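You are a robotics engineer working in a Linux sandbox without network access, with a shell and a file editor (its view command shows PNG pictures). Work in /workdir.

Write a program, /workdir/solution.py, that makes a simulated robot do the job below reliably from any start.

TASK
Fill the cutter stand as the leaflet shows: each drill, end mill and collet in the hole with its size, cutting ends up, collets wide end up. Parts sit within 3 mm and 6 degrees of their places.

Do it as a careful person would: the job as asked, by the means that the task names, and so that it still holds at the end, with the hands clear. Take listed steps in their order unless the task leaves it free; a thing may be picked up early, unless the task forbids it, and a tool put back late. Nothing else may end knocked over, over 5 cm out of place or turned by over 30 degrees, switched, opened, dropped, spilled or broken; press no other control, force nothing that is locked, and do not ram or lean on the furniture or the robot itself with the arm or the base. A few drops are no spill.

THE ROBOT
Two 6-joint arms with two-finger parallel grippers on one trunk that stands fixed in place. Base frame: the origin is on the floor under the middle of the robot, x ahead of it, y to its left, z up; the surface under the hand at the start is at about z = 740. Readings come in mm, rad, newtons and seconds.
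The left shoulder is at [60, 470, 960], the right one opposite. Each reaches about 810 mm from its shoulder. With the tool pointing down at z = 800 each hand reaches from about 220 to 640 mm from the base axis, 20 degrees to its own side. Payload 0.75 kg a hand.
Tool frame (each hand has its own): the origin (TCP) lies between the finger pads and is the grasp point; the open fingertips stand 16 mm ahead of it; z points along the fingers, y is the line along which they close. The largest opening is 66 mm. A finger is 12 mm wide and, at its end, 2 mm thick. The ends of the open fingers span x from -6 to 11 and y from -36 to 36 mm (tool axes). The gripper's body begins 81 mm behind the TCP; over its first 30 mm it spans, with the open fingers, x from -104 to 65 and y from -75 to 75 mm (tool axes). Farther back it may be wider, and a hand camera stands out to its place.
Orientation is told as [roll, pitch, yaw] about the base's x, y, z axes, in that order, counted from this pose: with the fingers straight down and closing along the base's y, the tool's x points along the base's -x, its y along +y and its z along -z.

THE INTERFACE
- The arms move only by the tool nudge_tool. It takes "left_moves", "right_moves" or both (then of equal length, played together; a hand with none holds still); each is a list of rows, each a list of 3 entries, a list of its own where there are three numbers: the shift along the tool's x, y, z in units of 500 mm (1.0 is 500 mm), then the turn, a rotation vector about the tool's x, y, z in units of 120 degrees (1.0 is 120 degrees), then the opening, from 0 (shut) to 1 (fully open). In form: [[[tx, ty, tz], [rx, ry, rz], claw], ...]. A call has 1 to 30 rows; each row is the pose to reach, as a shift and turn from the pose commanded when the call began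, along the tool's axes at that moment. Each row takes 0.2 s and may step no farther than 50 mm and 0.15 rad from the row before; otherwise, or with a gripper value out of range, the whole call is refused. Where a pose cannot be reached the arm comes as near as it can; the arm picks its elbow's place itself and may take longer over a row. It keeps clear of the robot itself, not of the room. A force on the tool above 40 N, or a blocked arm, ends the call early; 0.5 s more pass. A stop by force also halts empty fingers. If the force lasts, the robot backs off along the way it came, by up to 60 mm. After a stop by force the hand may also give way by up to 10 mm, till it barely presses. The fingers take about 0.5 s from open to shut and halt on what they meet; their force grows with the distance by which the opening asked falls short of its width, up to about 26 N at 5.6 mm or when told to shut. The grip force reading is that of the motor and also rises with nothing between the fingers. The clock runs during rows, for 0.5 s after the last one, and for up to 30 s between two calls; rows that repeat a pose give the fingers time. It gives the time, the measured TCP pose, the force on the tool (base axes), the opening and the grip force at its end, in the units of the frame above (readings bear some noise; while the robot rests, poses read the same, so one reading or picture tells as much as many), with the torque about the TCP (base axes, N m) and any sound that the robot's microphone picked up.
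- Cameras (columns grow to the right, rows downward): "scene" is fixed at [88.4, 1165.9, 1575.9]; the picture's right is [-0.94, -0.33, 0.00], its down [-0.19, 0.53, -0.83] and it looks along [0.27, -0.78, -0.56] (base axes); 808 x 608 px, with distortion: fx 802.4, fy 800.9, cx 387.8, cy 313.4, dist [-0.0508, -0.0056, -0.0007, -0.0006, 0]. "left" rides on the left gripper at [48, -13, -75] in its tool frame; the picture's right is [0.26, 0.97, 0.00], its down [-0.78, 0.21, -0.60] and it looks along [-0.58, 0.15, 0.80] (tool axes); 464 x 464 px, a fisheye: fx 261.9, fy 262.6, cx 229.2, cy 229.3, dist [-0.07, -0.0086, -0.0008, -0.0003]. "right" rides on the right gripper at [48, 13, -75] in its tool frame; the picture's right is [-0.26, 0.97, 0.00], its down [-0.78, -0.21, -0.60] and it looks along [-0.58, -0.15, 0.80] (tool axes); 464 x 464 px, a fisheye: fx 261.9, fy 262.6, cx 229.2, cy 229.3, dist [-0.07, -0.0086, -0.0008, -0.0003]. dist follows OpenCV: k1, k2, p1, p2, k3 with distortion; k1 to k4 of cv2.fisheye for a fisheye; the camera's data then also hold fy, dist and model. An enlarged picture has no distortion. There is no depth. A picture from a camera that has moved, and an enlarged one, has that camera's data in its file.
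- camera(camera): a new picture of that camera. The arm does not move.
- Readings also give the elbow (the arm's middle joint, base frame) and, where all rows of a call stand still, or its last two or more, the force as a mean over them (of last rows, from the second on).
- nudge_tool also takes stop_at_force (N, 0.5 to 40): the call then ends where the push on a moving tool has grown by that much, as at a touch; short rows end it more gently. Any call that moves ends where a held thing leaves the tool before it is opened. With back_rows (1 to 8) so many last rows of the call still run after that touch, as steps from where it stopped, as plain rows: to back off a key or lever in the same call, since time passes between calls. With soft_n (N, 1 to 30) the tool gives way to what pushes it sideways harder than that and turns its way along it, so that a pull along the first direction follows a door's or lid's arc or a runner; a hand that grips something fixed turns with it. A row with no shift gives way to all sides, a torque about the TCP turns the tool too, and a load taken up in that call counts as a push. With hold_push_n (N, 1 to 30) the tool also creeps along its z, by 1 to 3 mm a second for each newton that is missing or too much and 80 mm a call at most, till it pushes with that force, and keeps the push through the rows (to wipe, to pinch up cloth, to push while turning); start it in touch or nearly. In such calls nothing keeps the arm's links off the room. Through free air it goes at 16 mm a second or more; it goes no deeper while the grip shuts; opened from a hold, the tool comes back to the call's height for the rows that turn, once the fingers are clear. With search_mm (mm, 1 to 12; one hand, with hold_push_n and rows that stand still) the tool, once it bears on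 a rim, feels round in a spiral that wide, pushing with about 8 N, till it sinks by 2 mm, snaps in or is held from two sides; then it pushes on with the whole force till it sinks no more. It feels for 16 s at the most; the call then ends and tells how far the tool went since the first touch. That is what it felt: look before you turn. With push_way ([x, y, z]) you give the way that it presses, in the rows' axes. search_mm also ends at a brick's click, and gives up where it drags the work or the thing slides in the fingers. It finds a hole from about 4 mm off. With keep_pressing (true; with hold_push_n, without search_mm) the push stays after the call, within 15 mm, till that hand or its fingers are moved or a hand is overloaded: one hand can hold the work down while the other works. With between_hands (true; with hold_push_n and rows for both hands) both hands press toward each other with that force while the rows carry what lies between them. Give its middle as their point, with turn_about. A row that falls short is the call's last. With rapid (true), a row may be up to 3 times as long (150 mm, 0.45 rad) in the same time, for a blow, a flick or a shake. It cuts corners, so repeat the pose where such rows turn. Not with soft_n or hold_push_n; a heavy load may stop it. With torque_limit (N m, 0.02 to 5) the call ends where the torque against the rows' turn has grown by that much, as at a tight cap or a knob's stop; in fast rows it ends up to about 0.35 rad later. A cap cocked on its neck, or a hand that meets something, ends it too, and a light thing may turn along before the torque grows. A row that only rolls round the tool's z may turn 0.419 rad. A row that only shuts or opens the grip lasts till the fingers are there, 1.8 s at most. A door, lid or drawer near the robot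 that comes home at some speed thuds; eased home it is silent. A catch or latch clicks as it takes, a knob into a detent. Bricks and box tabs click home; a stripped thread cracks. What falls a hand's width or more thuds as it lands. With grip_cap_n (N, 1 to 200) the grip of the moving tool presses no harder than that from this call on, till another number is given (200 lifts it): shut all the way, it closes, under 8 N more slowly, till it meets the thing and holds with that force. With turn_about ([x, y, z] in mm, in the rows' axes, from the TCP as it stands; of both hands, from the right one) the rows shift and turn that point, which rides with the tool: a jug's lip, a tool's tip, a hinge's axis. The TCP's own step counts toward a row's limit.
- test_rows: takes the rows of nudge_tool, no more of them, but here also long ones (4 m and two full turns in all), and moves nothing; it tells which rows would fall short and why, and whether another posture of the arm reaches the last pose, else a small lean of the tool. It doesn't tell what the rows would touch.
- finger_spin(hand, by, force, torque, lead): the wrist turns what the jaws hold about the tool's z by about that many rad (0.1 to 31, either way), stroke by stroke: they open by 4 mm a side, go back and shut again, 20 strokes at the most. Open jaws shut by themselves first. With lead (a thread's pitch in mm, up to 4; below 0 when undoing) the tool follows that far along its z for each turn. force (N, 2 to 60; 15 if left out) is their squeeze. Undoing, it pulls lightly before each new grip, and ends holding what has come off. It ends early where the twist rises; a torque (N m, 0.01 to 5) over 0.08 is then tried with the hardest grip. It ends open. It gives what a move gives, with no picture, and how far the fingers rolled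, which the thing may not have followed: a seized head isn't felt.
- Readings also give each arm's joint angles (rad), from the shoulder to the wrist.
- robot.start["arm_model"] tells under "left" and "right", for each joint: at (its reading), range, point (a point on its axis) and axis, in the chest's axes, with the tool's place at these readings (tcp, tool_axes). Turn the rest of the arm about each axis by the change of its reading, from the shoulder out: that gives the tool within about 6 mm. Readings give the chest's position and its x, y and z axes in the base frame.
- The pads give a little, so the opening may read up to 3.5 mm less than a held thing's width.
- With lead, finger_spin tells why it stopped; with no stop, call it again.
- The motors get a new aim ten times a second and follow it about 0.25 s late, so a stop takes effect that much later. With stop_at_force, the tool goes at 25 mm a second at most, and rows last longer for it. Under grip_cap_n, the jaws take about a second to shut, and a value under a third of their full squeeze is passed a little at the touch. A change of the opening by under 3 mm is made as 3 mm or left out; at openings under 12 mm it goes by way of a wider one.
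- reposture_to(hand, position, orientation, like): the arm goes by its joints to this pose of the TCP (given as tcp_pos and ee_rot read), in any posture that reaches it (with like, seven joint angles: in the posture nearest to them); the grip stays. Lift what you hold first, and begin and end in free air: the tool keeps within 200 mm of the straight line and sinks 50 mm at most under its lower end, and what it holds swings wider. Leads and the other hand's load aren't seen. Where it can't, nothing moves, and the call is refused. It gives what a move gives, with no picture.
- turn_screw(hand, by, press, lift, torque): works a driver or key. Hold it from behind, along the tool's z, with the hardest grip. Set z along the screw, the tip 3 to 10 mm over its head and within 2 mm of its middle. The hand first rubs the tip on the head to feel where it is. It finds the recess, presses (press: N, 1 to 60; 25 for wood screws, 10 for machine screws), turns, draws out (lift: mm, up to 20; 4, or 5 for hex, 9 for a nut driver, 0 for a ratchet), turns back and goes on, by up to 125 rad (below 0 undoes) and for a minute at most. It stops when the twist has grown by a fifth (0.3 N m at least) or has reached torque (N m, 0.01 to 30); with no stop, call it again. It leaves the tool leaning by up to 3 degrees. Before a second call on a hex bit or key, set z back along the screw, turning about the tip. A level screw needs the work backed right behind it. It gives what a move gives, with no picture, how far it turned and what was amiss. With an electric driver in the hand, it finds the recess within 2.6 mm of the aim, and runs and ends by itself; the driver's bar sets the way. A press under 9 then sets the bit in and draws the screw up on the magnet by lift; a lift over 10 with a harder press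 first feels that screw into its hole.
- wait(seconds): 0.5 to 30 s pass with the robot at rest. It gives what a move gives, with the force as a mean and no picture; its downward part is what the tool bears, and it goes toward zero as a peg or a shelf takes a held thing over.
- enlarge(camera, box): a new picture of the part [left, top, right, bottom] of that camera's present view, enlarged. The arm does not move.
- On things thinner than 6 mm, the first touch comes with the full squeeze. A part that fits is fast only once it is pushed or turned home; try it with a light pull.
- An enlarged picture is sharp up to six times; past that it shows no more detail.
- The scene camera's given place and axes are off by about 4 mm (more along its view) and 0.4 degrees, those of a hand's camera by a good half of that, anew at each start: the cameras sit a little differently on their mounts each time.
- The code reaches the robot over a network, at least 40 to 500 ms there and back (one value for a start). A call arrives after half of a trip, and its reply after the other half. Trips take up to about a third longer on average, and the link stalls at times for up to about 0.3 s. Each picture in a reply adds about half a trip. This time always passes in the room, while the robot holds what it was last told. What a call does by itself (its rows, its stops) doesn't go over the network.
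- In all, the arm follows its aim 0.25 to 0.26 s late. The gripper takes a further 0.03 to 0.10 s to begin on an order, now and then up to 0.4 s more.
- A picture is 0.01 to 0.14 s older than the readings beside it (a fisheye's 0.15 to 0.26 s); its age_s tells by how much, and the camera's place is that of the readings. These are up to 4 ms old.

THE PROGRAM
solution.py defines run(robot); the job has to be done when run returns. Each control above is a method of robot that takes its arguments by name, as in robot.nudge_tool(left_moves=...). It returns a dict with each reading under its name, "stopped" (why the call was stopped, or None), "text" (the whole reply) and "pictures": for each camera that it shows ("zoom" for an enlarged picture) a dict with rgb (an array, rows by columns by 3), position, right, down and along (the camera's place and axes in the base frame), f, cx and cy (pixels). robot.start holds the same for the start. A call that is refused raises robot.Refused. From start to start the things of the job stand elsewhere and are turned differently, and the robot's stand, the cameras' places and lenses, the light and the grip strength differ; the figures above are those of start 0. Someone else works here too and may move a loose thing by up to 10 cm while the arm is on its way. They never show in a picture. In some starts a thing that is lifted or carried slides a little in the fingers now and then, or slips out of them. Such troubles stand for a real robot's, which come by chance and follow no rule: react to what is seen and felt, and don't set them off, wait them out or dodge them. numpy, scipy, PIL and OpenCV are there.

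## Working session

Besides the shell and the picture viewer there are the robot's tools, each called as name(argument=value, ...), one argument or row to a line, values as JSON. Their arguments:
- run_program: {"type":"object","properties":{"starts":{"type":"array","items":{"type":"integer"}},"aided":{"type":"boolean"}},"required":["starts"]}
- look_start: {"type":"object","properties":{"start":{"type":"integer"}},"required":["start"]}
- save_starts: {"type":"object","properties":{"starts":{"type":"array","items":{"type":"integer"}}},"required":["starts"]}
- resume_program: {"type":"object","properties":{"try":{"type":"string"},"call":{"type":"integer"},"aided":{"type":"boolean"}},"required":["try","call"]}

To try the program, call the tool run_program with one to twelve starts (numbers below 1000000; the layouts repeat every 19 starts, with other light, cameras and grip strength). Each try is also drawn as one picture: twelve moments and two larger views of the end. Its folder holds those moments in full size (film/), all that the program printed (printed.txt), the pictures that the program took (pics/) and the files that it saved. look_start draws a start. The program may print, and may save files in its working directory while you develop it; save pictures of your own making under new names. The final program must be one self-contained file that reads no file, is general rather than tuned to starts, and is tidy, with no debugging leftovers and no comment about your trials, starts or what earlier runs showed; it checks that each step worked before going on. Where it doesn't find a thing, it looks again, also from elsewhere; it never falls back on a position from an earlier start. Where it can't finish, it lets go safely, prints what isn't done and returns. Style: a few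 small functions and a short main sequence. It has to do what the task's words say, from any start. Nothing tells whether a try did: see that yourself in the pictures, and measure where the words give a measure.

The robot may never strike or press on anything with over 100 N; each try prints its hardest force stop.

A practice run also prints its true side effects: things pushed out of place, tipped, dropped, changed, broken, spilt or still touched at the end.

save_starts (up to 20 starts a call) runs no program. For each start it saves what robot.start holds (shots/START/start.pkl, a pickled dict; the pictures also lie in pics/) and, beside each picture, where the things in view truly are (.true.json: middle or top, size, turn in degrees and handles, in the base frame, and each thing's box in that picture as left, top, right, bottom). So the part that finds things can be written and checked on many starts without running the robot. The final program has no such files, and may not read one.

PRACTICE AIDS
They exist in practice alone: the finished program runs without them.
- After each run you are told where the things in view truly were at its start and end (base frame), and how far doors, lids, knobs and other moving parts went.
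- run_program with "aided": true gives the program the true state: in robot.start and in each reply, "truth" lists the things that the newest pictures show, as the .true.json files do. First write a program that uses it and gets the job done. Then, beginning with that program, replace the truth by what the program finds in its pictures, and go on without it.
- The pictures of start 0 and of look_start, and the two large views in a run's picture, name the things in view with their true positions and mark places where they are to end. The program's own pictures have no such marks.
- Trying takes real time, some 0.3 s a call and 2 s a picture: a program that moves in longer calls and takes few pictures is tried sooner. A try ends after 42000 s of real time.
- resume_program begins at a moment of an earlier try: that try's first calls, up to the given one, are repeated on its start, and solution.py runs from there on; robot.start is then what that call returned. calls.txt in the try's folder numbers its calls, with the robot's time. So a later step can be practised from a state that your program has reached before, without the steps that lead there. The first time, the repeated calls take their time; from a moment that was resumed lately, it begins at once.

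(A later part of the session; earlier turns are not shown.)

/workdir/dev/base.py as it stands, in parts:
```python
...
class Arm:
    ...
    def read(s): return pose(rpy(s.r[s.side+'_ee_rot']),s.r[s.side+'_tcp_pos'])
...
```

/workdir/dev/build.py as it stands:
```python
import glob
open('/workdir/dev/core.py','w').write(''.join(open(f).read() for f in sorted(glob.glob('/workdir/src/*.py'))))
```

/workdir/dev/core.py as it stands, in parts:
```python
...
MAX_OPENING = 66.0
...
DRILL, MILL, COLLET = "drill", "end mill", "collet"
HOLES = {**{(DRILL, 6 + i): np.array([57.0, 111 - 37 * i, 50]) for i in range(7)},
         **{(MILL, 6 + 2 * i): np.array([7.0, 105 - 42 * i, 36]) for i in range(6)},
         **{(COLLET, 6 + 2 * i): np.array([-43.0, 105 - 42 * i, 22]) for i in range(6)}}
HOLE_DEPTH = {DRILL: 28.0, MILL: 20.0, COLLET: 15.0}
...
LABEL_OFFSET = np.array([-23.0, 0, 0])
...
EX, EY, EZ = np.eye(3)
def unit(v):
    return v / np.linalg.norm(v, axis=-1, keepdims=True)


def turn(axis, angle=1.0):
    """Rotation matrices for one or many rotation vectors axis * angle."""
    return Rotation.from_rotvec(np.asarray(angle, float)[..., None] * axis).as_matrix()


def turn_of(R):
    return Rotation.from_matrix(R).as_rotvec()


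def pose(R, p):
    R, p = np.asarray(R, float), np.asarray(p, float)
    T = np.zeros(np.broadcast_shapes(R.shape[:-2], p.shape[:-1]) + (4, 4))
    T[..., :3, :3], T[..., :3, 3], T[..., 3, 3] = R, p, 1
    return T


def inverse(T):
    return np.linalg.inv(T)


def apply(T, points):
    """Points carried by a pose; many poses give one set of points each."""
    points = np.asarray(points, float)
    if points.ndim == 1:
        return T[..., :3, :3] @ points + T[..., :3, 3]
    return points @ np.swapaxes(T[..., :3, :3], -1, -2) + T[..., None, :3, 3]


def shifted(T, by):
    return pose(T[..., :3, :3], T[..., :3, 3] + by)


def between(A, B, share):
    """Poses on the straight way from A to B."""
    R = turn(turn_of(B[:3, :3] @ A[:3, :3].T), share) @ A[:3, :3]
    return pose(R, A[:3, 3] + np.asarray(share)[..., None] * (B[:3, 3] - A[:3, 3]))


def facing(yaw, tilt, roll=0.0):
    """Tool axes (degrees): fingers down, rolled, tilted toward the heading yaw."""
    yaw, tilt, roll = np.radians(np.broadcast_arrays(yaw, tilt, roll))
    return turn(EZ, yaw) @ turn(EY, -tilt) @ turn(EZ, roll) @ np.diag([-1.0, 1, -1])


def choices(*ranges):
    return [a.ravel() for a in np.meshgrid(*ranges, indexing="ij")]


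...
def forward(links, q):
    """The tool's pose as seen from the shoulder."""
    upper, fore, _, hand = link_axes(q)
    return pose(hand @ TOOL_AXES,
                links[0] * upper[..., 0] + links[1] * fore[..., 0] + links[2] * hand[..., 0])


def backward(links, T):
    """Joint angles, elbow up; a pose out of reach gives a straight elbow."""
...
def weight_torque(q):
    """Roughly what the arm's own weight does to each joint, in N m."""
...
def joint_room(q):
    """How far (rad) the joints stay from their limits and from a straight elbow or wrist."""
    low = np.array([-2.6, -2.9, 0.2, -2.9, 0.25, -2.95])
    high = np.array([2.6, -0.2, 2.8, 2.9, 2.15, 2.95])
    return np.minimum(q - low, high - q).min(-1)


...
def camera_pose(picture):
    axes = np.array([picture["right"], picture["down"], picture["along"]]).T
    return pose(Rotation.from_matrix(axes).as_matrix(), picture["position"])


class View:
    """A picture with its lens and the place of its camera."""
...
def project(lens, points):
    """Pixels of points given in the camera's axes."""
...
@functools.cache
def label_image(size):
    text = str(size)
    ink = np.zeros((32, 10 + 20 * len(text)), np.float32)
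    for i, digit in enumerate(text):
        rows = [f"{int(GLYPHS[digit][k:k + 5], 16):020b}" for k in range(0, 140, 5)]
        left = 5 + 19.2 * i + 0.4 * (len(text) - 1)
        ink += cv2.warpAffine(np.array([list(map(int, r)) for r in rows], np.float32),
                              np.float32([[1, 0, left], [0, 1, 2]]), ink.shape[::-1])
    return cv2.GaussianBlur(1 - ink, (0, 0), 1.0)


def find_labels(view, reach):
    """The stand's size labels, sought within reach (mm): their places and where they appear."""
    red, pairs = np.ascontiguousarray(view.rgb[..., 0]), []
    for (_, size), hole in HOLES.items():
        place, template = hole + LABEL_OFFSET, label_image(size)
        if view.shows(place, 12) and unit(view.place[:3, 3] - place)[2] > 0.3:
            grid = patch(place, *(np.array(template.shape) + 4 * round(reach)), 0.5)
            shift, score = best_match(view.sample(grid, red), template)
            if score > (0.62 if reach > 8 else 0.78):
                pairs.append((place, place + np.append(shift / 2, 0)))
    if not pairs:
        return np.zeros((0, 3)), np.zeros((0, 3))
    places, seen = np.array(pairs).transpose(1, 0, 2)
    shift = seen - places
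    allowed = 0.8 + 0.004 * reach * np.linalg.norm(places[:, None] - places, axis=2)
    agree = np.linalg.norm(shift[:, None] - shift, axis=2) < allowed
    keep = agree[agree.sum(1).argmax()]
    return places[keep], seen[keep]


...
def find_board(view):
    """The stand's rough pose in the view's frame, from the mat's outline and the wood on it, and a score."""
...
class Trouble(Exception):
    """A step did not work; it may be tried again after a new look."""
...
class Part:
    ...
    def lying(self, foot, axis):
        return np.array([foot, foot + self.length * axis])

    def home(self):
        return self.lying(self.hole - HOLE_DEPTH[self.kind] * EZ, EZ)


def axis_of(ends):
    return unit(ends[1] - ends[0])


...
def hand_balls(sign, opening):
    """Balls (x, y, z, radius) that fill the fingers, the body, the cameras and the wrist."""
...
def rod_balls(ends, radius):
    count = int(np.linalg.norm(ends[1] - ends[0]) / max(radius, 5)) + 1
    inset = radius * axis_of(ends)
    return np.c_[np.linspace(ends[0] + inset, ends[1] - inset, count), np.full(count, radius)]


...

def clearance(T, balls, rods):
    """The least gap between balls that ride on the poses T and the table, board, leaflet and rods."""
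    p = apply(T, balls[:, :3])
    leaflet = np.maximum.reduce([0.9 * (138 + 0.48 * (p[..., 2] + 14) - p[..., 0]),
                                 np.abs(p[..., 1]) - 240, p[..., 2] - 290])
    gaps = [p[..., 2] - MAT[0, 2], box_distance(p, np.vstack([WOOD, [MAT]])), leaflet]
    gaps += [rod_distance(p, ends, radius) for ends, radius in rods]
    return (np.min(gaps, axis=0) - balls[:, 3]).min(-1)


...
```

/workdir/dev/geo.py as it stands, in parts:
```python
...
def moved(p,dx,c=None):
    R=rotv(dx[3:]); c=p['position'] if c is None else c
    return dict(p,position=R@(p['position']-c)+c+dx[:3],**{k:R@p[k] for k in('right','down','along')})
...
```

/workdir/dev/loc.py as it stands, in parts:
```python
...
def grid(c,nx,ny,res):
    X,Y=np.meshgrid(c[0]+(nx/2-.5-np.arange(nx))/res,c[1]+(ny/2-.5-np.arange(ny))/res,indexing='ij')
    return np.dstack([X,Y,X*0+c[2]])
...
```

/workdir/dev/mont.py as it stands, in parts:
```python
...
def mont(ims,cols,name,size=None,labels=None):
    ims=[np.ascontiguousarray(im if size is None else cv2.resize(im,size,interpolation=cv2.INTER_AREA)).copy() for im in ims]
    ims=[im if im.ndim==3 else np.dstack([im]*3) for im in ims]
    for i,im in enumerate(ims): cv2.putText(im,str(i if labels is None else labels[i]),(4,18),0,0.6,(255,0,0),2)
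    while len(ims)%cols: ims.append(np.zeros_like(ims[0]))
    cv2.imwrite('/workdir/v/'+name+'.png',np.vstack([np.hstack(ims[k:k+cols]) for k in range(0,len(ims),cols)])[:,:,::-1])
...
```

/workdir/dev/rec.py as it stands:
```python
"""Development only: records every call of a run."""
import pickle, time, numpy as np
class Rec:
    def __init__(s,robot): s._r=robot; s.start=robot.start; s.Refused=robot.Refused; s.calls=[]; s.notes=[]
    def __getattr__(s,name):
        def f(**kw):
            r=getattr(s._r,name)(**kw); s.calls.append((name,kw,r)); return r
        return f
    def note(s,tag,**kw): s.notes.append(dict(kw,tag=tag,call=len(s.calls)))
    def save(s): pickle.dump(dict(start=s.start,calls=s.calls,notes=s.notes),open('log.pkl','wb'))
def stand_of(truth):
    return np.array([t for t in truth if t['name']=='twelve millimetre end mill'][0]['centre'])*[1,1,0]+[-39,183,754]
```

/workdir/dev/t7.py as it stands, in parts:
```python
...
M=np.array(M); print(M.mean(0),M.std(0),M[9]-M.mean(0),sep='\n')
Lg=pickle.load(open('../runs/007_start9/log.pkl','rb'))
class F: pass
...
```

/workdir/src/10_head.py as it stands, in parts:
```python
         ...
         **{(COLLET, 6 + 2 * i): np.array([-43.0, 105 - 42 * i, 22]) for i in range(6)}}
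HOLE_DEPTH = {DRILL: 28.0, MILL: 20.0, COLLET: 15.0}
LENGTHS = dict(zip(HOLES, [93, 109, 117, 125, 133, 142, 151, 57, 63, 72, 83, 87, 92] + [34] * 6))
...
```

```bash
cd /workdir; python3 - <<'E'
s=open('src/20_geometry.py').read()
s=s.replace("high = np.array([2.6, -0.2, 2.8, 2.9, 2.15, 2.95])","high = np.array([2.6, -0.17, 2.8, 2.9, 2.15, 2.95])")
open('src/20_geometry.py','w').write(s)
s=open('src/30_pictures.py').read()
s=s.replace("def label_image(size):","def label_image(size, blur):").replace("(0, 0), 1.0)","(0, 0), blur)")
s=s.replace('''        place, template = hole + LABEL_OFFSET, label_image(size)
''','''        place = hole + LABEL_OFFSET
        blur = 1.6 * np.linalg.norm(view.place[:3, 3] - place) / view.focal[0]
        template = label_image(size, round(float(np.clip(blur, 1, 2.4)), 1))
''').replace("if score > (0.62 if reach > 8 else 0.78):","if score > 0.72:")
open('src/30_pictures.py','w').write(s)
s=open('src/35_room.py').read()
s=s.replace('''def clearance(T, balls, rods):
    """The least gap between balls that ride on the poses T and the table, board, leaflet and rods."""''','''def ball_gap(points, radii, balls):
    return (np.linalg.norm(points[..., None, :] - balls[:, :3], axis=-1) - balls[:, 3]).min(-1) - radii


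def clearance(T, balls, rods):
    """The least gap between balls that ride on the poses T and the table, board, leaflet and rods."""''')
open('src/35_room.py','w').write(s)
E
cat > src/40_arm.py <<'E'


# ---------------------------------------------------------------- an arm

# Spread of an arm's errors: shoulder shift and turn, joint zeros, joint flex, camera shift and turn.
ERROR_SPREAD = np.array([20, 20, 5, 0.004, 0.004, 0.05] + [1e-6, 0.02, 0.02, 0.04, 0.04, 0.04]
                        + [1e-6, 0.001, 0.002, 0.006, 0.006, 0.006] + [2.5, 2.5, 3.5, 0.004, 0.004, 0.004])
FRICTION_BAND = np.array([0.006, 0.012, 0.0068, 0.005, 0.0045, 0.005])
LAG_NOISE = np.array([0.0012, 0.0015, 0.002, 0.006, 0.003, 0.006])


class Arm:
    """One arm with its camera. Poses are true ones in the stand's frame, by a model fitted on the labels."""

    def __init__(self, robot, side, parts):
        self.robot, self.side, self.parts, self.reply = robot, side, parts, robot.start
        self.sign = 1 if side == "left" else -1
        model = robot.start["arm_model"][side]
        points = np.array([model["point"][i] for i in (1, 3, 5)] + [model["tcp"]])
        self.links = np.linalg.norm(np.diff(points, axis=0), axis=1)
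        self.shoulder = pose(np.eye(3), points[0] + np.round(robot.start["chest position"]))
        self.base = np.eye(4)
        self.errors = np.zeros(len(ERROR_SPREAD))
        self.mount, self.sightings = None, []
        self.command, self.opening = self.joints(), MAX_OPENING
        self.lag = np.array([0 * FRICTION_BAND, FRICTION_BAND]).T
        self.lag_doubt = np.array([np.diag([0.006**2, (band / 4) ** 2]) for band in FRICTION_BAND])
        self.other = None
        self.held, self.grasp = None, None  # the part in the fingers and its ends in the tool's frame

    # What the readings mean

    def reading(self, name):
        return self.reply[f"{self.side}_{name}"]

    def read_pose(self):
        R = Rotation.from_euler("xyz", self.reading("ee_rot")).as_matrix()
        return pose(R @ facing(0, 0), self.reading("tcp_pos"))

    def joints(self):
        return backward(self.links, inverse(self.shoulder) @ self.read_pose())

    def root(self, errors):
        return self.base @ self.shoulder @ pose(turn(errors[3:6]), errors[:3])

    def tool(self, q=None, errors=None):
        """Where the tool truly is at these joint readings."""
        q = self.joints() if q is None else q
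        e = self.errors if errors is None else errors
        return self.root(e) @ forward(self.links, q + e[6:12] + e[12:18] * weight_torque(q))

    def eye(self, errors=None):
        """The camera's pose in the tool's frame."""
        e = self.errors if errors is None else errors
        return self.mount @ pose(turn(e[21:24]), e[18:21])

    def solve(self, T):
        """The joint readings at which the tool truly has this pose."""
        q = backward(self.links, inverse(self.root(self.errors)) @ T) - self.errors[6:12]
        return q - self.errors[12:18] * weight_torque(q)

    def refit(self):
        """Fit the arm's errors to all labels that its camera has seen."""
        q = np.array([s[0] for s in self.sightings])
        which = np.concatenate([[i] * len(s[1]) for i, s in enumerate(self.sightings)])
        places, rays = (np.vstack([s[k] for s in self.sightings]) for k in (1, 2))

        def misfit(x):
            errors = x * ERROR_SPREAD
            cameras = inverse(self.tool(q, errors) @ self.eye(errors))[which]
            miss = np.cross(rays, apply(cameras, places[:, None])[:, 0]).ravel() / 0.5
            return np.append(miss / (1 + miss**2 / 4) ** 0.25, x)

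        self.errors = least_squares(misfit, self.errors / ERROR_SPREAD, method="lm", xtol=1e-4).x * ERROR_SPREAD

    # Looking

    def look(self):
        """A picture from the hand at rest."""
        self.reply = self.robot.wait(seconds=0.5)
        return self.view_of(self.robot.camera(camera=self.side)["pictures"][self.side])

    def zoom(self, points, least=80):
        """An enlarged picture of some points in the room."""
        lens = self.robot.start["pictures"][self.side]
        uv = project(lens, apply(inverse(self.tool() @ self.eye()), points))
        half = np.clip(np.ptp(uv, axis=0).max() / 2, least / 2, 150)
        middle = np.clip((uv.min(0) + uv.max(0)) / 2, half, np.array(lens["rgb"].shape[1::-1]) - half)
        box = [int(v) for v in (*(middle - half), *(middle + half))]
        return self.view_of(self.robot.enlarge(camera=self.side, box=box)["pictures"]["zoom"])

    def view_of(self, picture):
        if self.mount is None:
            self.mount = inverse(self.read_pose()) @ camera_pose(picture)
        q = backward(self.links, inverse(self.shoulder) @ camera_pose(picture) @ inverse(self.mount))
        view = View(picture, self.tool(q) @ self.eye())
        view.q = q
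        return view

    def learn(self, view, reaches=(3,), least=3):
        """Improve the model with the labels in a view; tells whether there were enough."""
        known, errors = self.sightings, self.errors
        for reach in reaches:
            places, seen = find_labels(view, reach)
            if len(places) < least:
                self.sightings, self.errors = known, errors
                break
            self.sightings = known + [(view.q, places, unit(apply(inverse(view.place), seen)))]
            self.refit()
            view.place = self.tool(view.q) @ self.eye()
        return self.sightings is not known

    # Free room

    def balls(self, opening=None):
        hand = hand_balls(self.sign, round(self.opening if opening is None else opening))
        return hand if self.held is None else np.vstack([hand, rod_balls(self.grasp, self.held.radius)])

    def obstacles(self, but=None):
        """The parts that lie or stand about, as rods."""
        return [(p.ends, p.radius) for p in self.parts
                if p.ends is not None and p not in (but, self.held, self.other.held)]

    def gap_to_other(self, T, balls):
        theirs, place = self.other.balls(), self.other.tool()
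        if np.linalg.norm(T[..., :3, 3] - place[:3, 3], axis=-1).min() > 450:
            return np.full(T.shape[:-2], np.inf)
        theirs = np.c_[apply(place, theirs[:, :3]), theirs[:, 3]]
        return ball_gap(apply(T, balls[:, :3]), balls[:, 3], theirs).min(-1)

    def leeway(self, q):
        T, balls = self.tool(q), self.balls()
        return np.minimum(clearance(T, balls, self.obstacles()), self.gap_to_other(T, balls))

    def is_free(self, start, end, margin):
        """Whether the way by the joints keeps the margin, or near its ends nearly as much room as they have."""
        far = np.linalg.norm(np.diff(self.tool(np.array([start, end]))[:, :3, 3], axis=0))
        far += 150 * np.abs(end - start).max()
        share = np.linspace(0, 1, int(far / 20) + 4)
        gaps = self.leeway(start + share[:, None] * (end - start))
        needed = np.minimum(gaps[0] - 1 + 0.08 * far * share, gaps[-1] - 1 + 0.08 * far * (1 - share))
        return (gaps >= np.minimum(needed, margin)).all()

    def route(self, T, margin):
        """The shortest free way to a pose, as joint readings, by way of raised poses where need be."""
        def raised(T):
            back = unit((self.root(self.errors) - T)[:3, 3] * [1, 1, 0])
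            q = self.solve(np.array([shifted(T, up * EZ + far * back) for up, far in (
                (0, 0), (50, 0), (40, 70), (110, 30), (100, 140), (190, 80), (230, 170))]))
            return [q[0], *q[1:][(joint_room(q[1:]) > 0) & (self.leeway(q[1:]) > margin)]]

        outs, ins = raised(self.tool()), raised(T)
        free_outs = [q for q in outs if q is outs[0] or self.is_free(outs[0], q, margin)]
        free_ins = [q for q in ins if q is ins[0] or self.is_free(q, ins[0], margin)]
        ways = [np.array([outs[0], a, b, ins[0]]) for a in free_outs for b in free_ins]
        for way in sorted(ways, key=lambda w: np.linalg.norm(np.diff(w, axis=0), axis=1).sum()):
            if self.is_free(way[1], way[2], margin):
                return way[1:]
        raise Trouble(f"the {self.side} arm finds no free way")

    # Moving

    def send(self, commands, **options):
        """Run rows of joint commands; a call that stops early raises Trouble."""
        for first in range(0, len(commands), 30):
            chunk = np.array(commands[first:first + 30])
            steps = inverse(forward(self.links, self.command)) @ forward(self.links, chunk)
            rows = [[(T[:3, 3] / 500).tolist(), (np.degrees(turn_of(T[:3, :3])) / 120).tolist(),
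                     float(self.opening / MAX_OPENING)] for T in steps]
            self.reply = self.other.reply = self.robot.nudge_tool(**{f"{self.side}_moves": rows}, **options)
            self.command = chunk[-1]
            if self.reply["stopped"]:
                self.command = self.joints() - self.lag[:, 0]
                self.lag_doubt[:, 0, 0] += 0.008**2
                raise Trouble(f"the {self.side} arm stopped: {self.reply['stopped']}")

    def follow(self, path, in_air=True):
        """Bring the joint readings along a path, leading each joint by what its friction holds back."""
        start = here = self.joints()
        middle, half = self.lag.T
        way, commands = np.zeros(6), []
        self.lag_doubt[:, 0, 0] += (0.004 * np.abs(path[-1] - start).max()) ** 2 + 0.0005**2
        for q in path:
            moves = np.abs(q - here) > 0.0004
            way = np.where(moves, np.sign(q - here), way)
            if not commands:
                commands.append(here - middle + way * half)
            here = np.where(moves, q, here)
            commands.append(here - middle + way * half)
        self.send(self.in_small_steps(commands + commands[-1:] * 2 + [here - middle]))
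        if in_air:
            self.learn_lag(way, self.joints() - start, self.joints() - here)

    def in_small_steps(self, commands):
        rows = [self.command]
        for q in commands:
            step = inverse(forward(self.links, rows[-1])) @ forward(self.links, q)
            count = max(np.linalg.norm(step[:3, 3]) / 42, np.linalg.norm(turn_of(step[:3, :3])) / 0.125)
            rows += list(np.linspace(rows[-1], q, int(count) + 2)[1:])
        return rows[1:]

    def learn_lag(self, way, moved, missed):
        """Update the middle and half width of each joint's friction band."""
        for j in np.flatnonzero(way):
            h = np.array([1, -way[j]])
            if abs(moved[j]) > 0.001 or missed[j] * way[j] < 0:
                gain = self.lag_doubt[j] @ h / (h @ self.lag_doubt[j] @ h + LAG_NOISE[j] ** 2)
                self.lag[j] += gain * missed[j]
                self.lag_doubt[j] -= np.outer(gain, h @ self.lag_doubt[j])

    def swing(self, stops):
        """Go through some joint readings, starting and stopping gently."""
        path = [self.joints()]
        for end in stops:
            start = path[-1]
            poses = forward(self.links, np.linspace(start, end, 9))
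            length = np.linalg.norm(np.diff(poses[:, :3, 3], axis=0), axis=1).sum()
            if np.abs(end - start).max() > 0.004:
                count = int(max(length / 26, np.abs(end - start).max() / 0.085)) + 3
                share = 0.5 - 0.5 * np.cos(np.linspace(0, np.pi, count + 1)[1:])
                path += list(start + share[:, None] * (end - start))
        if len(path) > 1:
            self.follow(path[1:])

    def go(self, T, margin=22.0):
        """Go to a pose, keeping clear of everything known."""
        self.swing(self.route(T, margin))

    def slide(self, T, step=6.0, in_air=True):
        """Go to a pose along a straight line."""
        start = self.tool()
        length = np.linalg.norm((T - start)[:3, 3]) + 150 * np.linalg.norm(turn_of(T[:3, :3] @ start[:3, :3].T))
        count = int(length / step) + 2
        self.follow(self.solve(between(start, T, np.arange(1, count + 1) / count)), in_air)

    def grip(self, opening):
        self.opening = float(np.clip(opening, 0, MAX_OPENING))
        self.send([self.command] * 4)

    def rest_joints(self):
        return backward(self.links, pose(facing(0, 0), [270, 0, 90]))

    def park(self):
        self.go(self.tool(self.rest_joints()))
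E
cat > src/50_plan.py <<'E'


# ---------------------------------------------------------------- choosing grasps and poses

PAD_POINT = np.array([0, 0, 5.0])


def grasp_of(part, reach, lean):
    """A part's ends in the tool's frame: held `reach` from its foot, the fingers leaning toward the foot."""
    axis = -np.array([np.cos(np.radians(lean)), 0, np.sin(np.radians(lean))])
    return part.lying(PAD_POINT - reach * axis, axis)


def frame_of(ends, side):
    x = axis_of(ends)
    z = unit(np.cross(x, side))
    return pose(np.array([x, np.cross(z, x), z]).T, ends[0])


def holding(ends, grasp, spin):
    """The tool poses at which a part so grasped has these ends; spin (degrees) turns the hand round it."""
    axis = axis_of(ends)
    side = EY if abs(axis[2]) > 0.9 else np.cross(EZ, axis)
    return frame_of(ends, side) @ pose(turn(EX, np.radians(spin)), np.zeros(3)) @ inverse(frame_of(grasp, EY))


def rating(arm, stages, opening, enough, but=None):
    """Above 0 where the arm can take all the poses of a move; 1 with room to spare in joints and around."""
    score = np.min([joint_room(arm.solve(T)) for T in stages], axis=0) / 0.2
    fit = np.flatnonzero(score > 0)
    if len(fit):
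        balls, rods = hand_balls(arm.sign, round(opening)), arm.obstacles(but)
        gap = np.min([clearance(T[fit], balls, rods) for T in stages], axis=0) / enough - 0.15
        score[fit] = np.minimum(np.minimum(score[fit], gap), 1) + 0.05 * np.clip(np.minimum(score[fit], gap), 0, 2)
    return score


def pick_opening(part):
    return 2 * part.radius + 13


def release_opening(part):
    return 2 * part.radius + (8 if part.kind == COLLET else 11)


def pick_pose(arm, part, grasp):
    """The best pose for taking a part with this grasp, and its rating."""
    upright = abs(axis_of(part.ends)[2]) > 0.9
    spin = np.arange(-120, 121, 10.0) if upright else np.arange(-30, 31, 5.0)
    T = holding(part.ends, grasp, spin)
    score = rating(arm, [T, shifted(T, 15 * EZ), shifted(T, 40 * EZ)], pick_opening(part), 4.0, part)
    score -= np.abs(spin) * (0.0005 if upright else 0.008)
    return T[score.argmax()], score.max()


def put_pose(arm, part, grasp, ends):
    """The best pose for standing a part so grasped at these ends, and its rating."""
    spin = np.arange(-90, 91, 5.0)
    T = holding(ends, grasp, spin)
    stages = [T, shifted(T, (HOLE_DEPTH[part.kind] + 14) * EZ), shifted(T, -35 * T[:, :3, 2])]
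    score = rating(arm, stages, release_opening(part), 4.0 if part.kind == COLLET else 8.0, part)
    score -= np.abs(spin) * 0.001
    return T[score.argmax()], score.max()
E
cat > dev/exp.py <<'E'
import sys; sys.path.insert(0,'/workdir/dev')
from core import *
from rec import *
import core, time, traceback
np.set_printoptions(precision=2,suppress=True,linewidth=200)
def nominal(parts):
    P={(p.kind,p.size):p for p in parts}
    for d,y in {12:0,6:-40,16:-80,10:-120,14:-160,8:-200}.items():
        p=P[MILL,d]; p.ends=p.lying(np.array([39-p.length/2,y-183,11.8+.707*d]),EX)
    for d,y in {10:361,7:396,11:431,8:466,12:501,6:536,9:571}.items():
        p=P[DRILL,d]; p.ends=p.lying(np.array([{6:-84,7:-79,8:-76,9:-74,10:-72,11:-70,12:-68.5}[d]+39-p.length/2,y-183,11.8+.707*d]),EX)
    return P
W=dict(zip(range(6,17),'six seven eight nine ten eleven twelve thirteen fourteen fifteen sixteen'.split()))
def true_of(truth,p):
    n=f"{W[p.size]} millimetre {'jobber drill' if p.kind==DRILL else p.kind}"
    return next((t for t in truth or [] if t['name']==n),None)
def wrap(main):
    def run(robot):
        robot=Rec(robot); out=open('out.txt','w')
        def say(*a): print(f'[{len(robot.calls)}]',*a,file=out,flush=True)
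        try: main(robot,say)
        except Exception: say(traceback.format_exc())
        finally: robot.save()
    return run
E
cat > src/55_setup.py <<'E'


# ---------------------------------------------------------------- getting to know the place

def locate_board(robot, arms):
    """Move the arms out of the view and find the board in the scene camera's picture."""
    for arm in arms:
        arm.swing([arm.solve(shifted(arm.tool(), max(0, 1060 - arm.tool()[2, 3]) * EZ)), arm.rest_joints()])
    for _ in range(3):
        picture = robot.camera(camera="scene")["pictures"]["scene"]
        stand, score = find_board(View(picture, camera_pose(picture)))
        if score > 0.4:
            for arm in arms:
                arm.base = inverse(stand)
            return
    raise Trouble("the board is not to be seen")


def label_views(arm, count):
    """Poses that look at the stand from postures as unlike each other as can be."""
    yaw, tilt, roll, y, height = choices(np.arange(-70, 71, 20), [-20, 0, 20, 40], [-30, 0, 30], [-70, 0, 70], [120, 180])
    R = facing(yaw, tilt, roll)
    sight = R @ [0.05, 0, 1]
    T = pose(R, np.c_[0 * y - 20, y, 0 * y + 36] + sight / np.minimum(sight[:, 2:], -0.3) * height[:, None])
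    q = arm.solve(T)
    fit = (joint_room(q) > 0.15) & (T[:, 0, 3] < 20) & (np.abs(q[:, 3]) < 1.7) & (np.abs(q[:, 5]) < 2.2)
    fit[fit] = clearance(T[fit], arm.balls(), []) > 45
    plain = np.abs(tilt - 10) + np.abs(roll) + 0.3 * np.abs(yaw) + 0.1 * np.abs(y) - 0.2 * height
    T, q, chosen = T[fit], q[fit], [plain[fit].argmin()]
    while len(chosen) < count:
        chosen.append(np.linalg.norm((q[:, None] - q[chosen]) * [2, 2, 1, 1, 1, 0.7], axis=2).min(1).argmax())
    return T[chosen]


def calibrate(arm):
    """Learn from the stand's labels where the hand truly is when the motors tell a pose."""
    for T in label_views(arm, 14):
        arm.go(T, margin=40)
        view = arm.look()
        if not (len(arm.sightings) > 2 and arm.learn(view, (8, 3), 5)):
            arm.learn(view, (32, 8, 3), 6)
        if len(arm.sightings) == 9:
            return
    if len(arm.sightings) < 6:
        raise Trouble(f"the {arm.side} hand cannot read the stand's labels")
E
cat > solution.py <<'E'
import sys; sys.path.insert(0,'/workdir/dev')
from exp import *
def main(robot,say):
    parts=[Part(*k) for k in HOLES]; L,R=arms=[Arm(robot,s,parts) for s in('left','right')]; L.other,R.other=R,L
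    S=stand_of(robot.start['truth']); locate_board(robot,arms); say('board',inverse(L.base)[:3,3]-S)
    P=nominal(parts); calibrate(L); say('cal',len(L.sightings),L.errors[18:21],L.lag.T*1000)
    def shot(tag,p,pts,**kw):
        v=L.look(); z=L.zoom(pts); t=true_of(robot.calls[-1][2].get('truth'),p) or true_of(robot.calls[-2][2].get('truth'),p)
        robot.note(tag,part=(p.kind,p.size),pic=v.lens,zoom=z.lens,place=v.place,zplace=z.place,eye=L.eye(),grasp=L.grasp,ends=p.ends,true=t,**kw)
        e=p.ends if L.held is None else apply(L.tool(v.q),L.grasp)
        say(tag,p,'mid err',None if t is None else (np.array(t['centre'])-S-e.mean(0),t['tilt']),'gap',L.reading('finger_gap'),L.reading('grip_force'))
        return v
    def shank(e,r): return np.array([e[0]+a*axis_of(e)+b*v for a in(-6,36) for b in(-r-4,r+4) for v in(EY,EZ)])
    for d in (9,8,7,6,12,11,10):
        p=P[DRILL,d]; t0=time.time(); opts=[]
        for lean in (22,26,30,34):
            for x in (-44,-34):
                g=grasp_of(p,x-p.ends[0,0],lean); T,a=pick_pose(L,p,g); _,b=put_pose(L,p,g,p.home()); opts.append((min(a,b),lean,x,g,T))
        s,lean,x,g,T=max(opts,key=lambda o:o[0]); say(p,'score',s,lean,x,time.time()-t0)
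        L.grip(pick_opening(p)); L.go(shifted(T,30*EZ)); shot('pre',p,shank(p.ends,p.radius))
        L.slide(shifted(T,12*EZ)); L.slide(T,4); say(' at',(L.tool()-T)[:3,3]); L.grip(0)
        L.held,L.grasp=p,apply(inverse(L.tool()),p.ends); say(' grasp',L.grasp.ravel(),'gap',L.reading('finger_gap'),L.reading('grip_force'))
        L.grasp[:,1]=0
        L.slide(shifted(T,40*EZ),in_air=False); shot('lifted',p,shank(apply(L.tool(),L.grasp),p.radius))
        L.go(pose(facing(0,0),[-90,160,110])); shot('inspect',p,shank(apply(L.tool(),L.grasp),p.radius))
        H,s=put_pose(L,p,L.grasp,p.home()); D=HOLE_DEPTH[DRILL]
        L.go(shifted(H,(D+14)*EZ)); L.slide(shifted(H,(D+6)*EZ),3)
        v=shot('hover',p,shank(apply(L.tool(),L.grasp),p.radius)); pl,se=find_labels(v,3); say(' labels',len(pl),(se-pl).mean(0) if len(pl) else '',L.learn(v,(3,),2),'q',L.joints())
        def miss(): return apply(L.tool(),L.grasp[0])-p.hole
        off=np.zeros(3)
        for k in range(4):
            L.slide(shifted(H,(D+9)*EZ+off),3); L.slide(shifted(H,(D+3)*EZ+off),3); m=miss(); say('  aim',m)
            if np.hypot(*m[:2])<.5: break
            off[:2]-=.6*m[:2]
        L.slide(shifted(H,(D-7)*EZ+off),2.5,in_air=False); say('  in7',miss(),L.reading('wrist_force'))
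        if miss()[2]>-3.5: shot('blocked',p,shank(apply(L.tool(),L.grasp),p.radius)); return
        L.slide(shifted(H,4*EZ+off),4,in_air=False); say('  deep',miss(),L.reading('wrist_force'))
        L.grip(release_opening(p)); L.held=None; p.ends=p.home(); L.slide(shifted(L.tool(),-35*L.tool()[:3,2])); shot('done',p,shank(p.ends+20*EZ,p.radius))
    L.park()
run=wrap(main)
E
python3 dev/build.py; cd dev; python3 -c "import exp"
```

```text
(no output)
```

run_program(
  starts=[9],
  aided=true,
)

```text
start 9: the program ran to its end; ended at 335 s after 172 calls; force stops 0; side effects: new drill is still touched; picture: runs/008_start9/film.png
truly, at the start (base frame, mm): six millimetre collet middle [280.0, -310.0, 771.0], turned -90.0 degrees; eight millimetre collet middle [345.0, -245.0, 771.0], turned -90.0 degrees; ten millimetre collet middle [280.0, -180.0, 771.0], turned -90.0 degrees; twelve millimetre collet middle [539.0, -259.0, 771.0], turned -30.0 degrees; fourteen millimetre collet middle [325.0, -138.0, 771.0], turned -109.0 degrees; sixteen millimetre collet middle [267.0, -120.0, 771.0], turned 152.0 degrees; six millimetre end mill middle [448.0, -193.0, 770.0], turned -90.0 degrees; eight millimetre end mill middle [448.0, -353.0, 772.0], turned -90.0 degrees; ten millimetre end mill middle [448.0, -273.0, 773.0], turned -90.0 degrees; twelve millimetre end mill middle [448.0, -153.0, 774.0], turned -90.0 degrees; fourteen millimetre end mill middle [448.0, -313.0, 776.0], turned -90.0 degrees; sixteen millimetre end mill middle [448.0, -233.0, 777.0], turned -90.0 degrees; six millimetre jobber drill middle [364.0, 383.0, 770.0], turned -90.0 degrees; seven millimetre jobber drill middle [369.0, 243.0, 771.0], turned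 -90.0 degrees; eight millimetre jobber drill middle [372.0, 313.0, 772.0], turned -90.0 degrees; nine millimetre jobber drill middle [374.0, 418.0, 772.0], turned -90.0 degrees
truly, at the end (base frame, mm): six millimetre collet middle [280.0, -310.0, 771.0], turned -90.0 degrees; eight millimetre collet middle [345.0, -245.0, 771.0], turned -90.0 degrees; ten millimetre collet middle [280.0, -180.0, 771.0], turned -90.0 degrees; twelve millimetre collet middle [539.0, -259.0, 771.0], turned -30.0 degrees; fourteen millimetre collet middle [325.0, -138.0, 771.0], turned -109.0 degrees; sixteen millimetre collet middle [267.0, -120.0, 771.0], turned 152.0 degrees; six millimetre end mill middle [448.0, -193.0, 770.0], turned -90.0 degrees; eight millimetre end mill middle [448.0, -353.0, 772.0], turned -90.0 degrees; ten millimetre end mill middle [448.0, -273.0, 773.0], turned -90.0 degrees; twelve millimetre end mill middle [448.0, -153.0, 774.0], turned -90.0 degrees; fourteen millimetre end mill middle [448.0, -313.0, 776.0], turned -90.0 degrees; sixteen millimetre end mill middle [448.0, -233.0, 777.0], turned -90.0 degrees; six millimetre jobber drill middle [468.0, 140.0, 850.0], turned -99.0 degrees; seven millimetre jobber drill middle [467.0, 104.0, 828.0], turned -100.0 degrees; eight millimetre jobber drill middle [467.0, 67.0, 832.0], turned -104.0 degrees; nine millimetre jobber drill middle [467.0, 30.0, 836.0], turned -90.0 degrees
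```

```bash
cd /workdir; cat $(ls -d runs/* | tail -1)/out.txt | cut -c1-300
```

```text
[3] board [8.5 7.5 0. ]
[34] cal 9 [-0.39 -0.26 -5.55] [[ -2.72   7.     5.67  11.4    0.96 -11.81]
 [  4.54   9.33   7.93   3.8    4.53   3.61]]
[34] 9 mm drill score 1.0757485050609445 34 -34 0.10705423355102539
[40] pre 9 mm drill mid err (array([ 0.  ,  0.  , -0.16]), 90) gap 22.3 0.1
[42]  at [ 1.68 -1.29  0.34]
[43]  grasp [ 53.75   0.09  41.9  -49.99  -0.41 -27.84] gap 7.8 33.1
[47] lifted 9 mm drill mid err (array([0.87, 0.27, 0.21]), 91) gap 7.8 32.6
[51] inspect 9 mm drill mid err (array([ 0.1 , -0.87,  1.7 ]), 56) gap 7.8 33.6
[56] hover 9 mm drill mid err (array([-0.03, -0.06, -0.15]), 0) gap 7.8 32.6
[56]  labels 5 [-0.41 -0.73  0.  ] True q [-1.09 -0.64  1.18  1.26  0.91 -1.81]
[58]   aim [-0.25 -0.79  2.51]
[60]   aim [ 1.1  -1.49  5.6 ]
[62]   aim [-1.5   0.63  4.31]
[64]   aim [-0.11 -0.07  4.51]
[65]   in7 [ 0.75  0.29 -5.61] [0.4, 1.2, -1.7]
[66]   deep [  1.85  -0.3  -22.11] [2.7, -5.0, -1.9]
[71] done 9 mm drill mid err (array([ 1. ,  0. , -2.5]), 0) gap 19.7 0.1
[71] 8 mm drill score 1.0648723983523134 26 -34 0.11029887199401855
[77] pre 8 mm drill mid err (array([0.  , 0.  , 0.54]), 90) gap 19.7 0.1
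[79]  at [ 0.98 -0.37  0.23]
[80]  grasp [ 56.    -0.46  32.48 -49.37  -0.2  -18.37] gap 6.6 33.0
[84] lifted 8 mm drill mid err (array([ 0.74, -0.14,  0.51]), 90) gap 6.6 33.1
[88] inspect 8 mm drill mid err (array([-0.27, -0.85,  0.07]), 64) gap 6.6 33.1
[94] hover 8 mm drill mid err (array([-0.34,  0.05, -0.75]), 0) gap 6.6 32.6
[94]  labels 4 [ 0.35 -0.8   0.  ] True q [-1.02 -0.78  1.59  1.91  0.7  -2.28]
[96]   aim [ 0.11 -0.98  4.58]
[98]   aim [0.62 0.89 3.27]
[100]   aim [0.17 0.4  3.77]
[101]   in7 [ 1.51  0.04 -5.07] [1.0, 1.6, -0.5]
[102]   deep [  0.25   0.13 -22.83] [-0.9, 2.1, -2.3]
[107] done 8 mm drill mid err (array([ 1. ,  0. , -2.5]), 0) gap 18.7 0.1
[107] 7 mm drill score 1.0580735050609447 34 -34 0.11336541175842285
[113] pre 7 mm drill mid err (array([0.  , 0.  , 0.25]), 90) gap 18.7 0.0
[115]  at [ 0.05 -0.3  -0.38]
[116]  grasp [ 50.55  -0.78  38.64 -39.79  -0.3  -22.34] gap 5.8 33.0
[120] lifted 7 mm drill mid err (array([ 1.39, -0.78,  0.18]), 90) gap 5.8 33.4
[124] inspect 7 mm drill mid err (array([ 0.71, -0.4 ,  0.46]), 55) gap 5.8 33.2
[129] hover 7 mm drill mid err (array([ 0.39, -0.38, -0.29]), 0) gap 5.8 32.9
[129]  labels 4 [-0.23 -0.12  0.  ] True q [-0.97 -0.86  1.62  1.63  0.63 -2.06]
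[131]   aim [-0.13 -0.26  2.52]
[132]   in7 [ 1.14  0.   -5.24] [0.8, 0.5, -0.2]
[133]   deep [  0.68   0.08 -24.19] [2.1, -2.8, -2.1]
[138] done 7 mm drill mid err (array([ 1. ,  0. , -2.5]), 0) gap 17.9 0.0
[138] 6 mm drill score 1.0339561062798368 34 -34 0.12184929847717285
[144] pre 6 mm drill mid err (array([ 0.  ,  0.  , -0.04]), 90) gap 17.9 0.1
[146]  at [-0.05 -0.6   0.76]
[147]  grasp [ 47.27  -0.43  37.83 -29.88  -0.68 -14.09] gap 4.8 32.9
[151] lifted 6 mm drill mid err (array([ 1.46, -0.29,  0.8 ]), 90) gap 4.8 33.1
[155] inspect 6 mm drill mid err (array([ 0.7 , -0.91,  0.92]), 55) gap 4.8 32.9
[160] hover 6 mm drill mid err (array([ 0.12, -0.34, -0.11]), 0) gap 4.8 32.7
[160]  labels 3 [-0.37  0.05  0.  ] True q [-0.91 -0.92  1.75  1.77  0.6  -2.19]
[162]   aim [-0.94 -0.16  1.5 ]
[164]   aim [ 1.27 -0.42  4.09]
[166]   aim [-1.11  0.97  1.5 ]
[168]   aim [ 1.33 -0.71  3.88]
[169]   in7 [ 3.16 -1.13 -0.95] [0.5, -2.0, 2.0]
[172] blocked 6 mm drill mid err (array([-0.63, -0.25, -0.09]), 1) gap 4.8 32.5
```

```bash
cd /workdir; sed -i 's/HOLE_DEPTH = {DRILL: 28.0/HOLE_DEPTH = {DRILL: 30.0/' src/10_head.py; python3 dev/build.py; cp solution.py dev/exp_drills.py; cat > solution.py <<'E'
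import sys; sys.path.insert(0,'/workdir/dev')
from exp import *
def main(robot,say):
    parts=[Part(*k) for k in HOLES]; L,R=arms=[Arm(robot,s,parts) for s in('left','right')]; L.other,R.other=R,L
    locate_board(robot,arms)
    L.go(pose(facing(0,56),[20,111,130])); c0=L.command.copy()
    for j in range(6):
        a=0.003 if j==1 else 0.002
        for k in list(range(1,9))+list(range(7,-9,-1))+list(range(-7,9))+[0]:
            c=c0.copy(); c[j]+=a*k; L.send([c]); robot.note('step',j=j,c=c,q=L.joints(),J=L.reading('joint angles'),t=L.reply['t'])
run=wrap(main)
E
cat > dev/t8.py <<'E'
from shots import *
import matplotlib; matplotlib.use('Agg'); import matplotlib.pyplot as plt
Lg=pickle.load(open(sorted(glob.glob('../runs/*'))[-1]+'/log.pkl','rb')); N=Lg['notes']
f,ax=plt.subplots(2,6,figsize=(22,9))
for j in range(6):
    n=[x for x in N if x['j']==j]; c=np.array([x['c'] for x in n]); q=np.array([x['q'] for x in n]); J=np.array([x['J'] for x in n])[:,[0,1,3,4,5,6]]*[-1,1,1,-1,1,-1]-[0,1.3755,.1953,0,0,0]; c0=c[-1]
    ax[0,j].plot((c-c0)[:,j]*1e3,(q-c0)[:,j]*1e3,'.-'); ax[0,j].plot((c-c0)[:,j]*1e3,(J-c0)[:,j]*1e3,'.-'); ax[0,j].grid()
    ax[1,j].plot((J-c0)*1e3); ax[1,j].legend(range(6)); ax[1,j].grid()
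plt.tight_layout(); plt.savefig('../v/a.png',dpi=80); print(c0,np.diff([x['t'] for x in N])[:10])
E
python3 -c "import matplotlib; print('ok')"
```

```text
Traceback (most recent call last):
  File "<string>", line 1, in <module>
    import matplotlib; print('ok')
    ^^^^^^^^^^^^^^^^^
ModuleNotFoundError: No module named 'matplotlib'
```

run_program(
  starts=[9],
)

```text
start 9: the program ran to its end; ended at 226 s after 251 calls; force stops 0; side effects: none; picture: runs/009_start9/film.png
truly, at the start (base frame, mm): six millimetre collet middle [280.0, -310.0, 771.0], turned -90.0 degrees; eight millimetre collet middle [345.0, -245.0, 771.0], turned -90.0 degrees; ten millimetre collet middle [280.0, -180.0, 771.0], turned -90.0 degrees; twelve millimetre collet middle [539.0, -259.0, 771.0], turned -30.0 degrees; fourteen millimetre collet middle [325.0, -138.0, 771.0], turned -109.0 degrees; sixteen millimetre collet middle [267.0, -120.0, 771.0], turned 152.0 degrees; six millimetre end mill middle [448.0, -193.0, 770.0], turned -90.0 degrees; eight millimetre end mill middle [448.0, -353.0, 772.0], turned -90.0 degrees; ten millimetre end mill middle [448.0, -273.0, 773.0], turned -90.0 degrees; twelve millimetre end mill middle [448.0, -153.0, 774.0], turned -90.0 degrees; fourteen millimetre end mill middle [448.0, -313.0, 776.0], turned -90.0 degrees; sixteen millimetre end mill middle [448.0, -233.0, 777.0], turned -90.0 degrees; six millimetre jobber drill middle [364.0, 383.0, 770.0], turned -90.0 degrees; seven millimetre jobber drill middle [369.0, 243.0, 771.0], turned -90.0 degrees; eight millimetre jobber drill middle [372.0, 313.0, 772.0], turned -90.0 degrees; nine millimetre jobber drill middle [374.0, 418.0, 772.0],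 turned -90.0 degrees
truly, at the end (base frame, mm): six millimetre collet middle [280.0, -310.0, 771.0], turned -90.0 degrees; eight millimetre collet middle [345.0, -245.0, 771.0], turned -90.0 degrees; ten millimetre collet middle [280.0, -180.0, 771.0], turned -90.0 degrees; twelve millimetre collet middle [539.0, -259.0, 771.0], turned -30.0 degrees; fourteen millimetre collet middle [325.0, -138.0, 771.0], turned -109.0 degrees; sixteen millimetre collet middle [267.0, -120.0, 771.0], turned 152.0 degrees; six millimetre end mill middle [448.0, -193.0, 770.0], turned -90.0 degrees; eight millimetre end mill middle [448.0, -353.0, 772.0], turned -90.0 degrees; ten millimetre end mill middle [448.0, -273.0, 773.0], turned -90.0 degrees; twelve millimetre end mill middle [448.0, -153.0, 774.0], turned -90.0 degrees; fourteen millimetre end mill middle [448.0, -313.0, 776.0], turned -90.0 degrees; sixteen millimetre end mill middle [448.0, -233.0, 777.0], turned -90.0 degrees; six millimetre jobber drill middle [364.0, 383.0, 770.0], turned -90.0 degrees; seven millimetre jobber drill middle [369.0, 243.0, 771.0], turned -90.0 degrees; eight millimetre jobber drill middle [372.0, 313.0, 772.0], turned -90.0 degrees; nine millimetre jobber drill middle [374.0, 418.0, 772.0], turned -90.0 degrees
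```

```bash
cd /workdir/dev; cat >> mont.py <<'E'
COL=[(220,0,0),(0,150,0),(0,0,230),(200,140,0),(160,0,200),(0,170,170)]
def plot(series,w=300,h=380):
    im=np.full((h,w,3),255,np.uint8); X=np.concatenate([s[0] for s in series]); Y=np.concatenate([s[1] for s in series])
    fx=lambda x:(30+(x-X.min())/max(np.ptp(X),1e-9)*(w-40)); fy=lambda y:(h-20-(y-Y.min())/max(np.ptp(Y),1e-9)*(h-40))
    def ticks(A):
        st=10**np.floor(np.log10(max(np.ptp(A),1e-9)/2)); st*=5 if np.ptp(A)/st>12 else 1; return np.arange(np.ceil(A.min()/st)*st,A.max(),st)
    for t in ticks(X): cv2.line(im,(int(fx(t)),0),(int(fx(t)),h),(225,)*3); cv2.putText(im,'%g'%t,(int(fx(t))-8,h-5),0,.35,(0,0,0))
    for t in ticks(Y): cv2.line(im,(0,int(fy(t))),(w,int(fy(t))),(225,)*3); cv2.putText(im,'%g'%t,(0,int(fy(t))),0,.35,(0,0,0))
    for i,(x,y) in enumerate(series):
        P=np.c_[fx(np.asarray(x)),fy(np.asarray(y))].astype(np.int32); cv2.polylines(im,[P],False,COL[i%6],1,cv2.LINE_AA)
        for p in P: cv2.circle(im,tuple(int(v) for v in p),1,COL[i%6],-1)
    return im
E
cat > t8.py <<'E'
from shots import *
Lg=pickle.load(open(sorted(glob.glob('../runs/*'))[-1]+'/log.pkl','rb')); N=Lg['notes']; A,B=[],[]
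for j in range(6):
    n=[x for x in N if x['j']==j]; c=np.array([x['c'] for x in n]); q=np.array([x['q'] for x in n]); J=np.array([x['J'] for x in n])[:,[0,1,3,4,5,6]]*[-1,1,1,-1,1,-1]-[0,1.3755,.1953,0,0,0]; c0=c[-1]
    A.append(plot([((c-c0)[:,j]*1e3,(z-c0)[:,j]*1e3) for z in (q,J)])); B.append(plot([(np.arange(len(c)),(J-c0)[:,k]*1e3) for k in range(6)]))
mont(A+B,6,'a'); print(c0,np.diff([x['t'] for x in N])[:10])
E
python3 t8.py
```

```text
[-0.98687286 -0.95865465  1.75745654  1.50698609  0.74745188 -2.15474467] [0.8 0.9 0.8 0.8 0.9 0.8 0.8 0.9 0.8 0.8]
```

View /workdir/v/a.png

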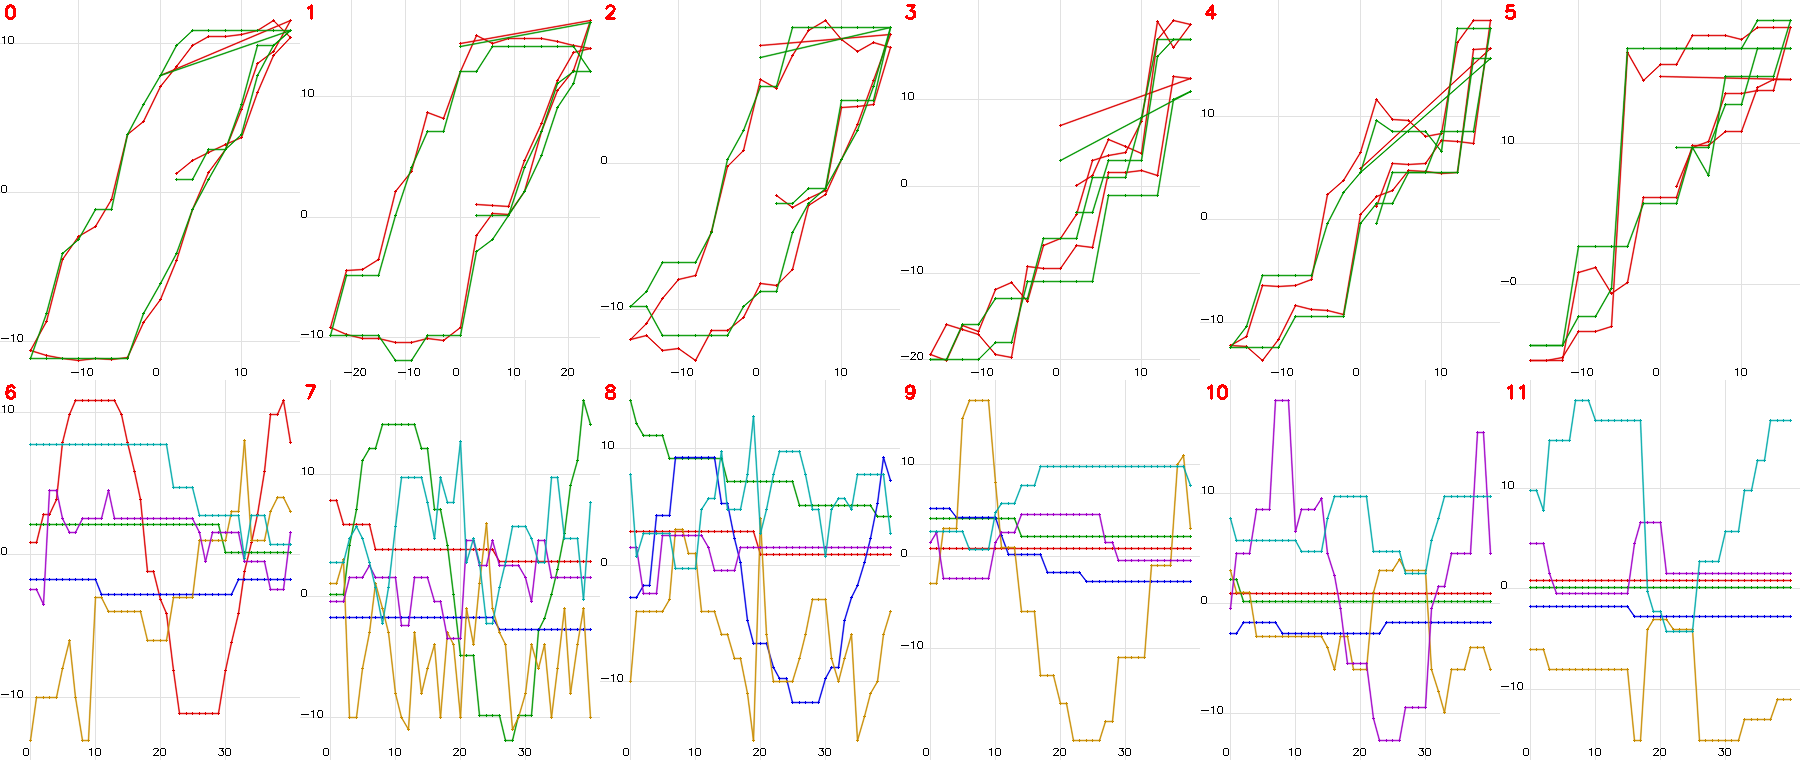

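```bash
cd /workdir/dev; cat > t9.py <<'E'
from shots import *
np.set_printoptions(precision=2,suppress=True,linewidth=220)
Lg=pickle.load(open('../runs/009_start9/log.pkl','rb')); N=Lg['notes']; A,B=[],[]
links=np.array([305.9,300,199.7])
def jac(q):
    T=forward(links,q); J=[]
    for j in range(6):
        T2=forward(links,q+1e-6*np.eye(6)[j]); J.append(np.r_[(T2-T)[:3,3]/1e3,turn_of(T2[:3,:3]@T[:3,:3].T)]/1e-6)
    return np.array(J)
c=np.array([x['c'] for x in N]); q=np.array([x['q'] for x in N]); rep=[Lg['calls'][x['call']-1][2] for x in N]
Jr=np.array([x['J'] for x in N])[:,[0,1,3,4,5,6]]*[-1,1,1,-1,1,-1]-[0,1.3755,.1953,0,0,0]
tau=np.array([jac(qq)@np.r_[r['left_wrist_force'],r['left_wrist_torque']] for qq,r in zip(q,rep)])
for j in range(6):
    x=(c-(q+Jr)/2)[:,j]*1e3; k=np.polyfit(x,tau[:,j],1); print(j,k*[1e3,1],np.std(tau[:,j]-np.polyval(k,x)))
    A.append(plot([(x[41*i:41*i+41],tau[41*i:41*i+41,j]) for i in range(6)])); B.append(plot([(np.arange(len(x)),tau[:,j])]))
mont(A+B,6,'a')
E
python3 t9.py
```

```text
0 [-75.27  -0.15] 0.5264357314530334
1 [-154.24    0.05] 0.45803766628428305
2 [-195.25    0.53] 0.744680198355553
3 [-31.23   0.12] 0.25653832769740526
4 [-56.81  -0.26] 0.4013301606626032
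5 [-0.85  0.  ] 0.0914720353821257
```

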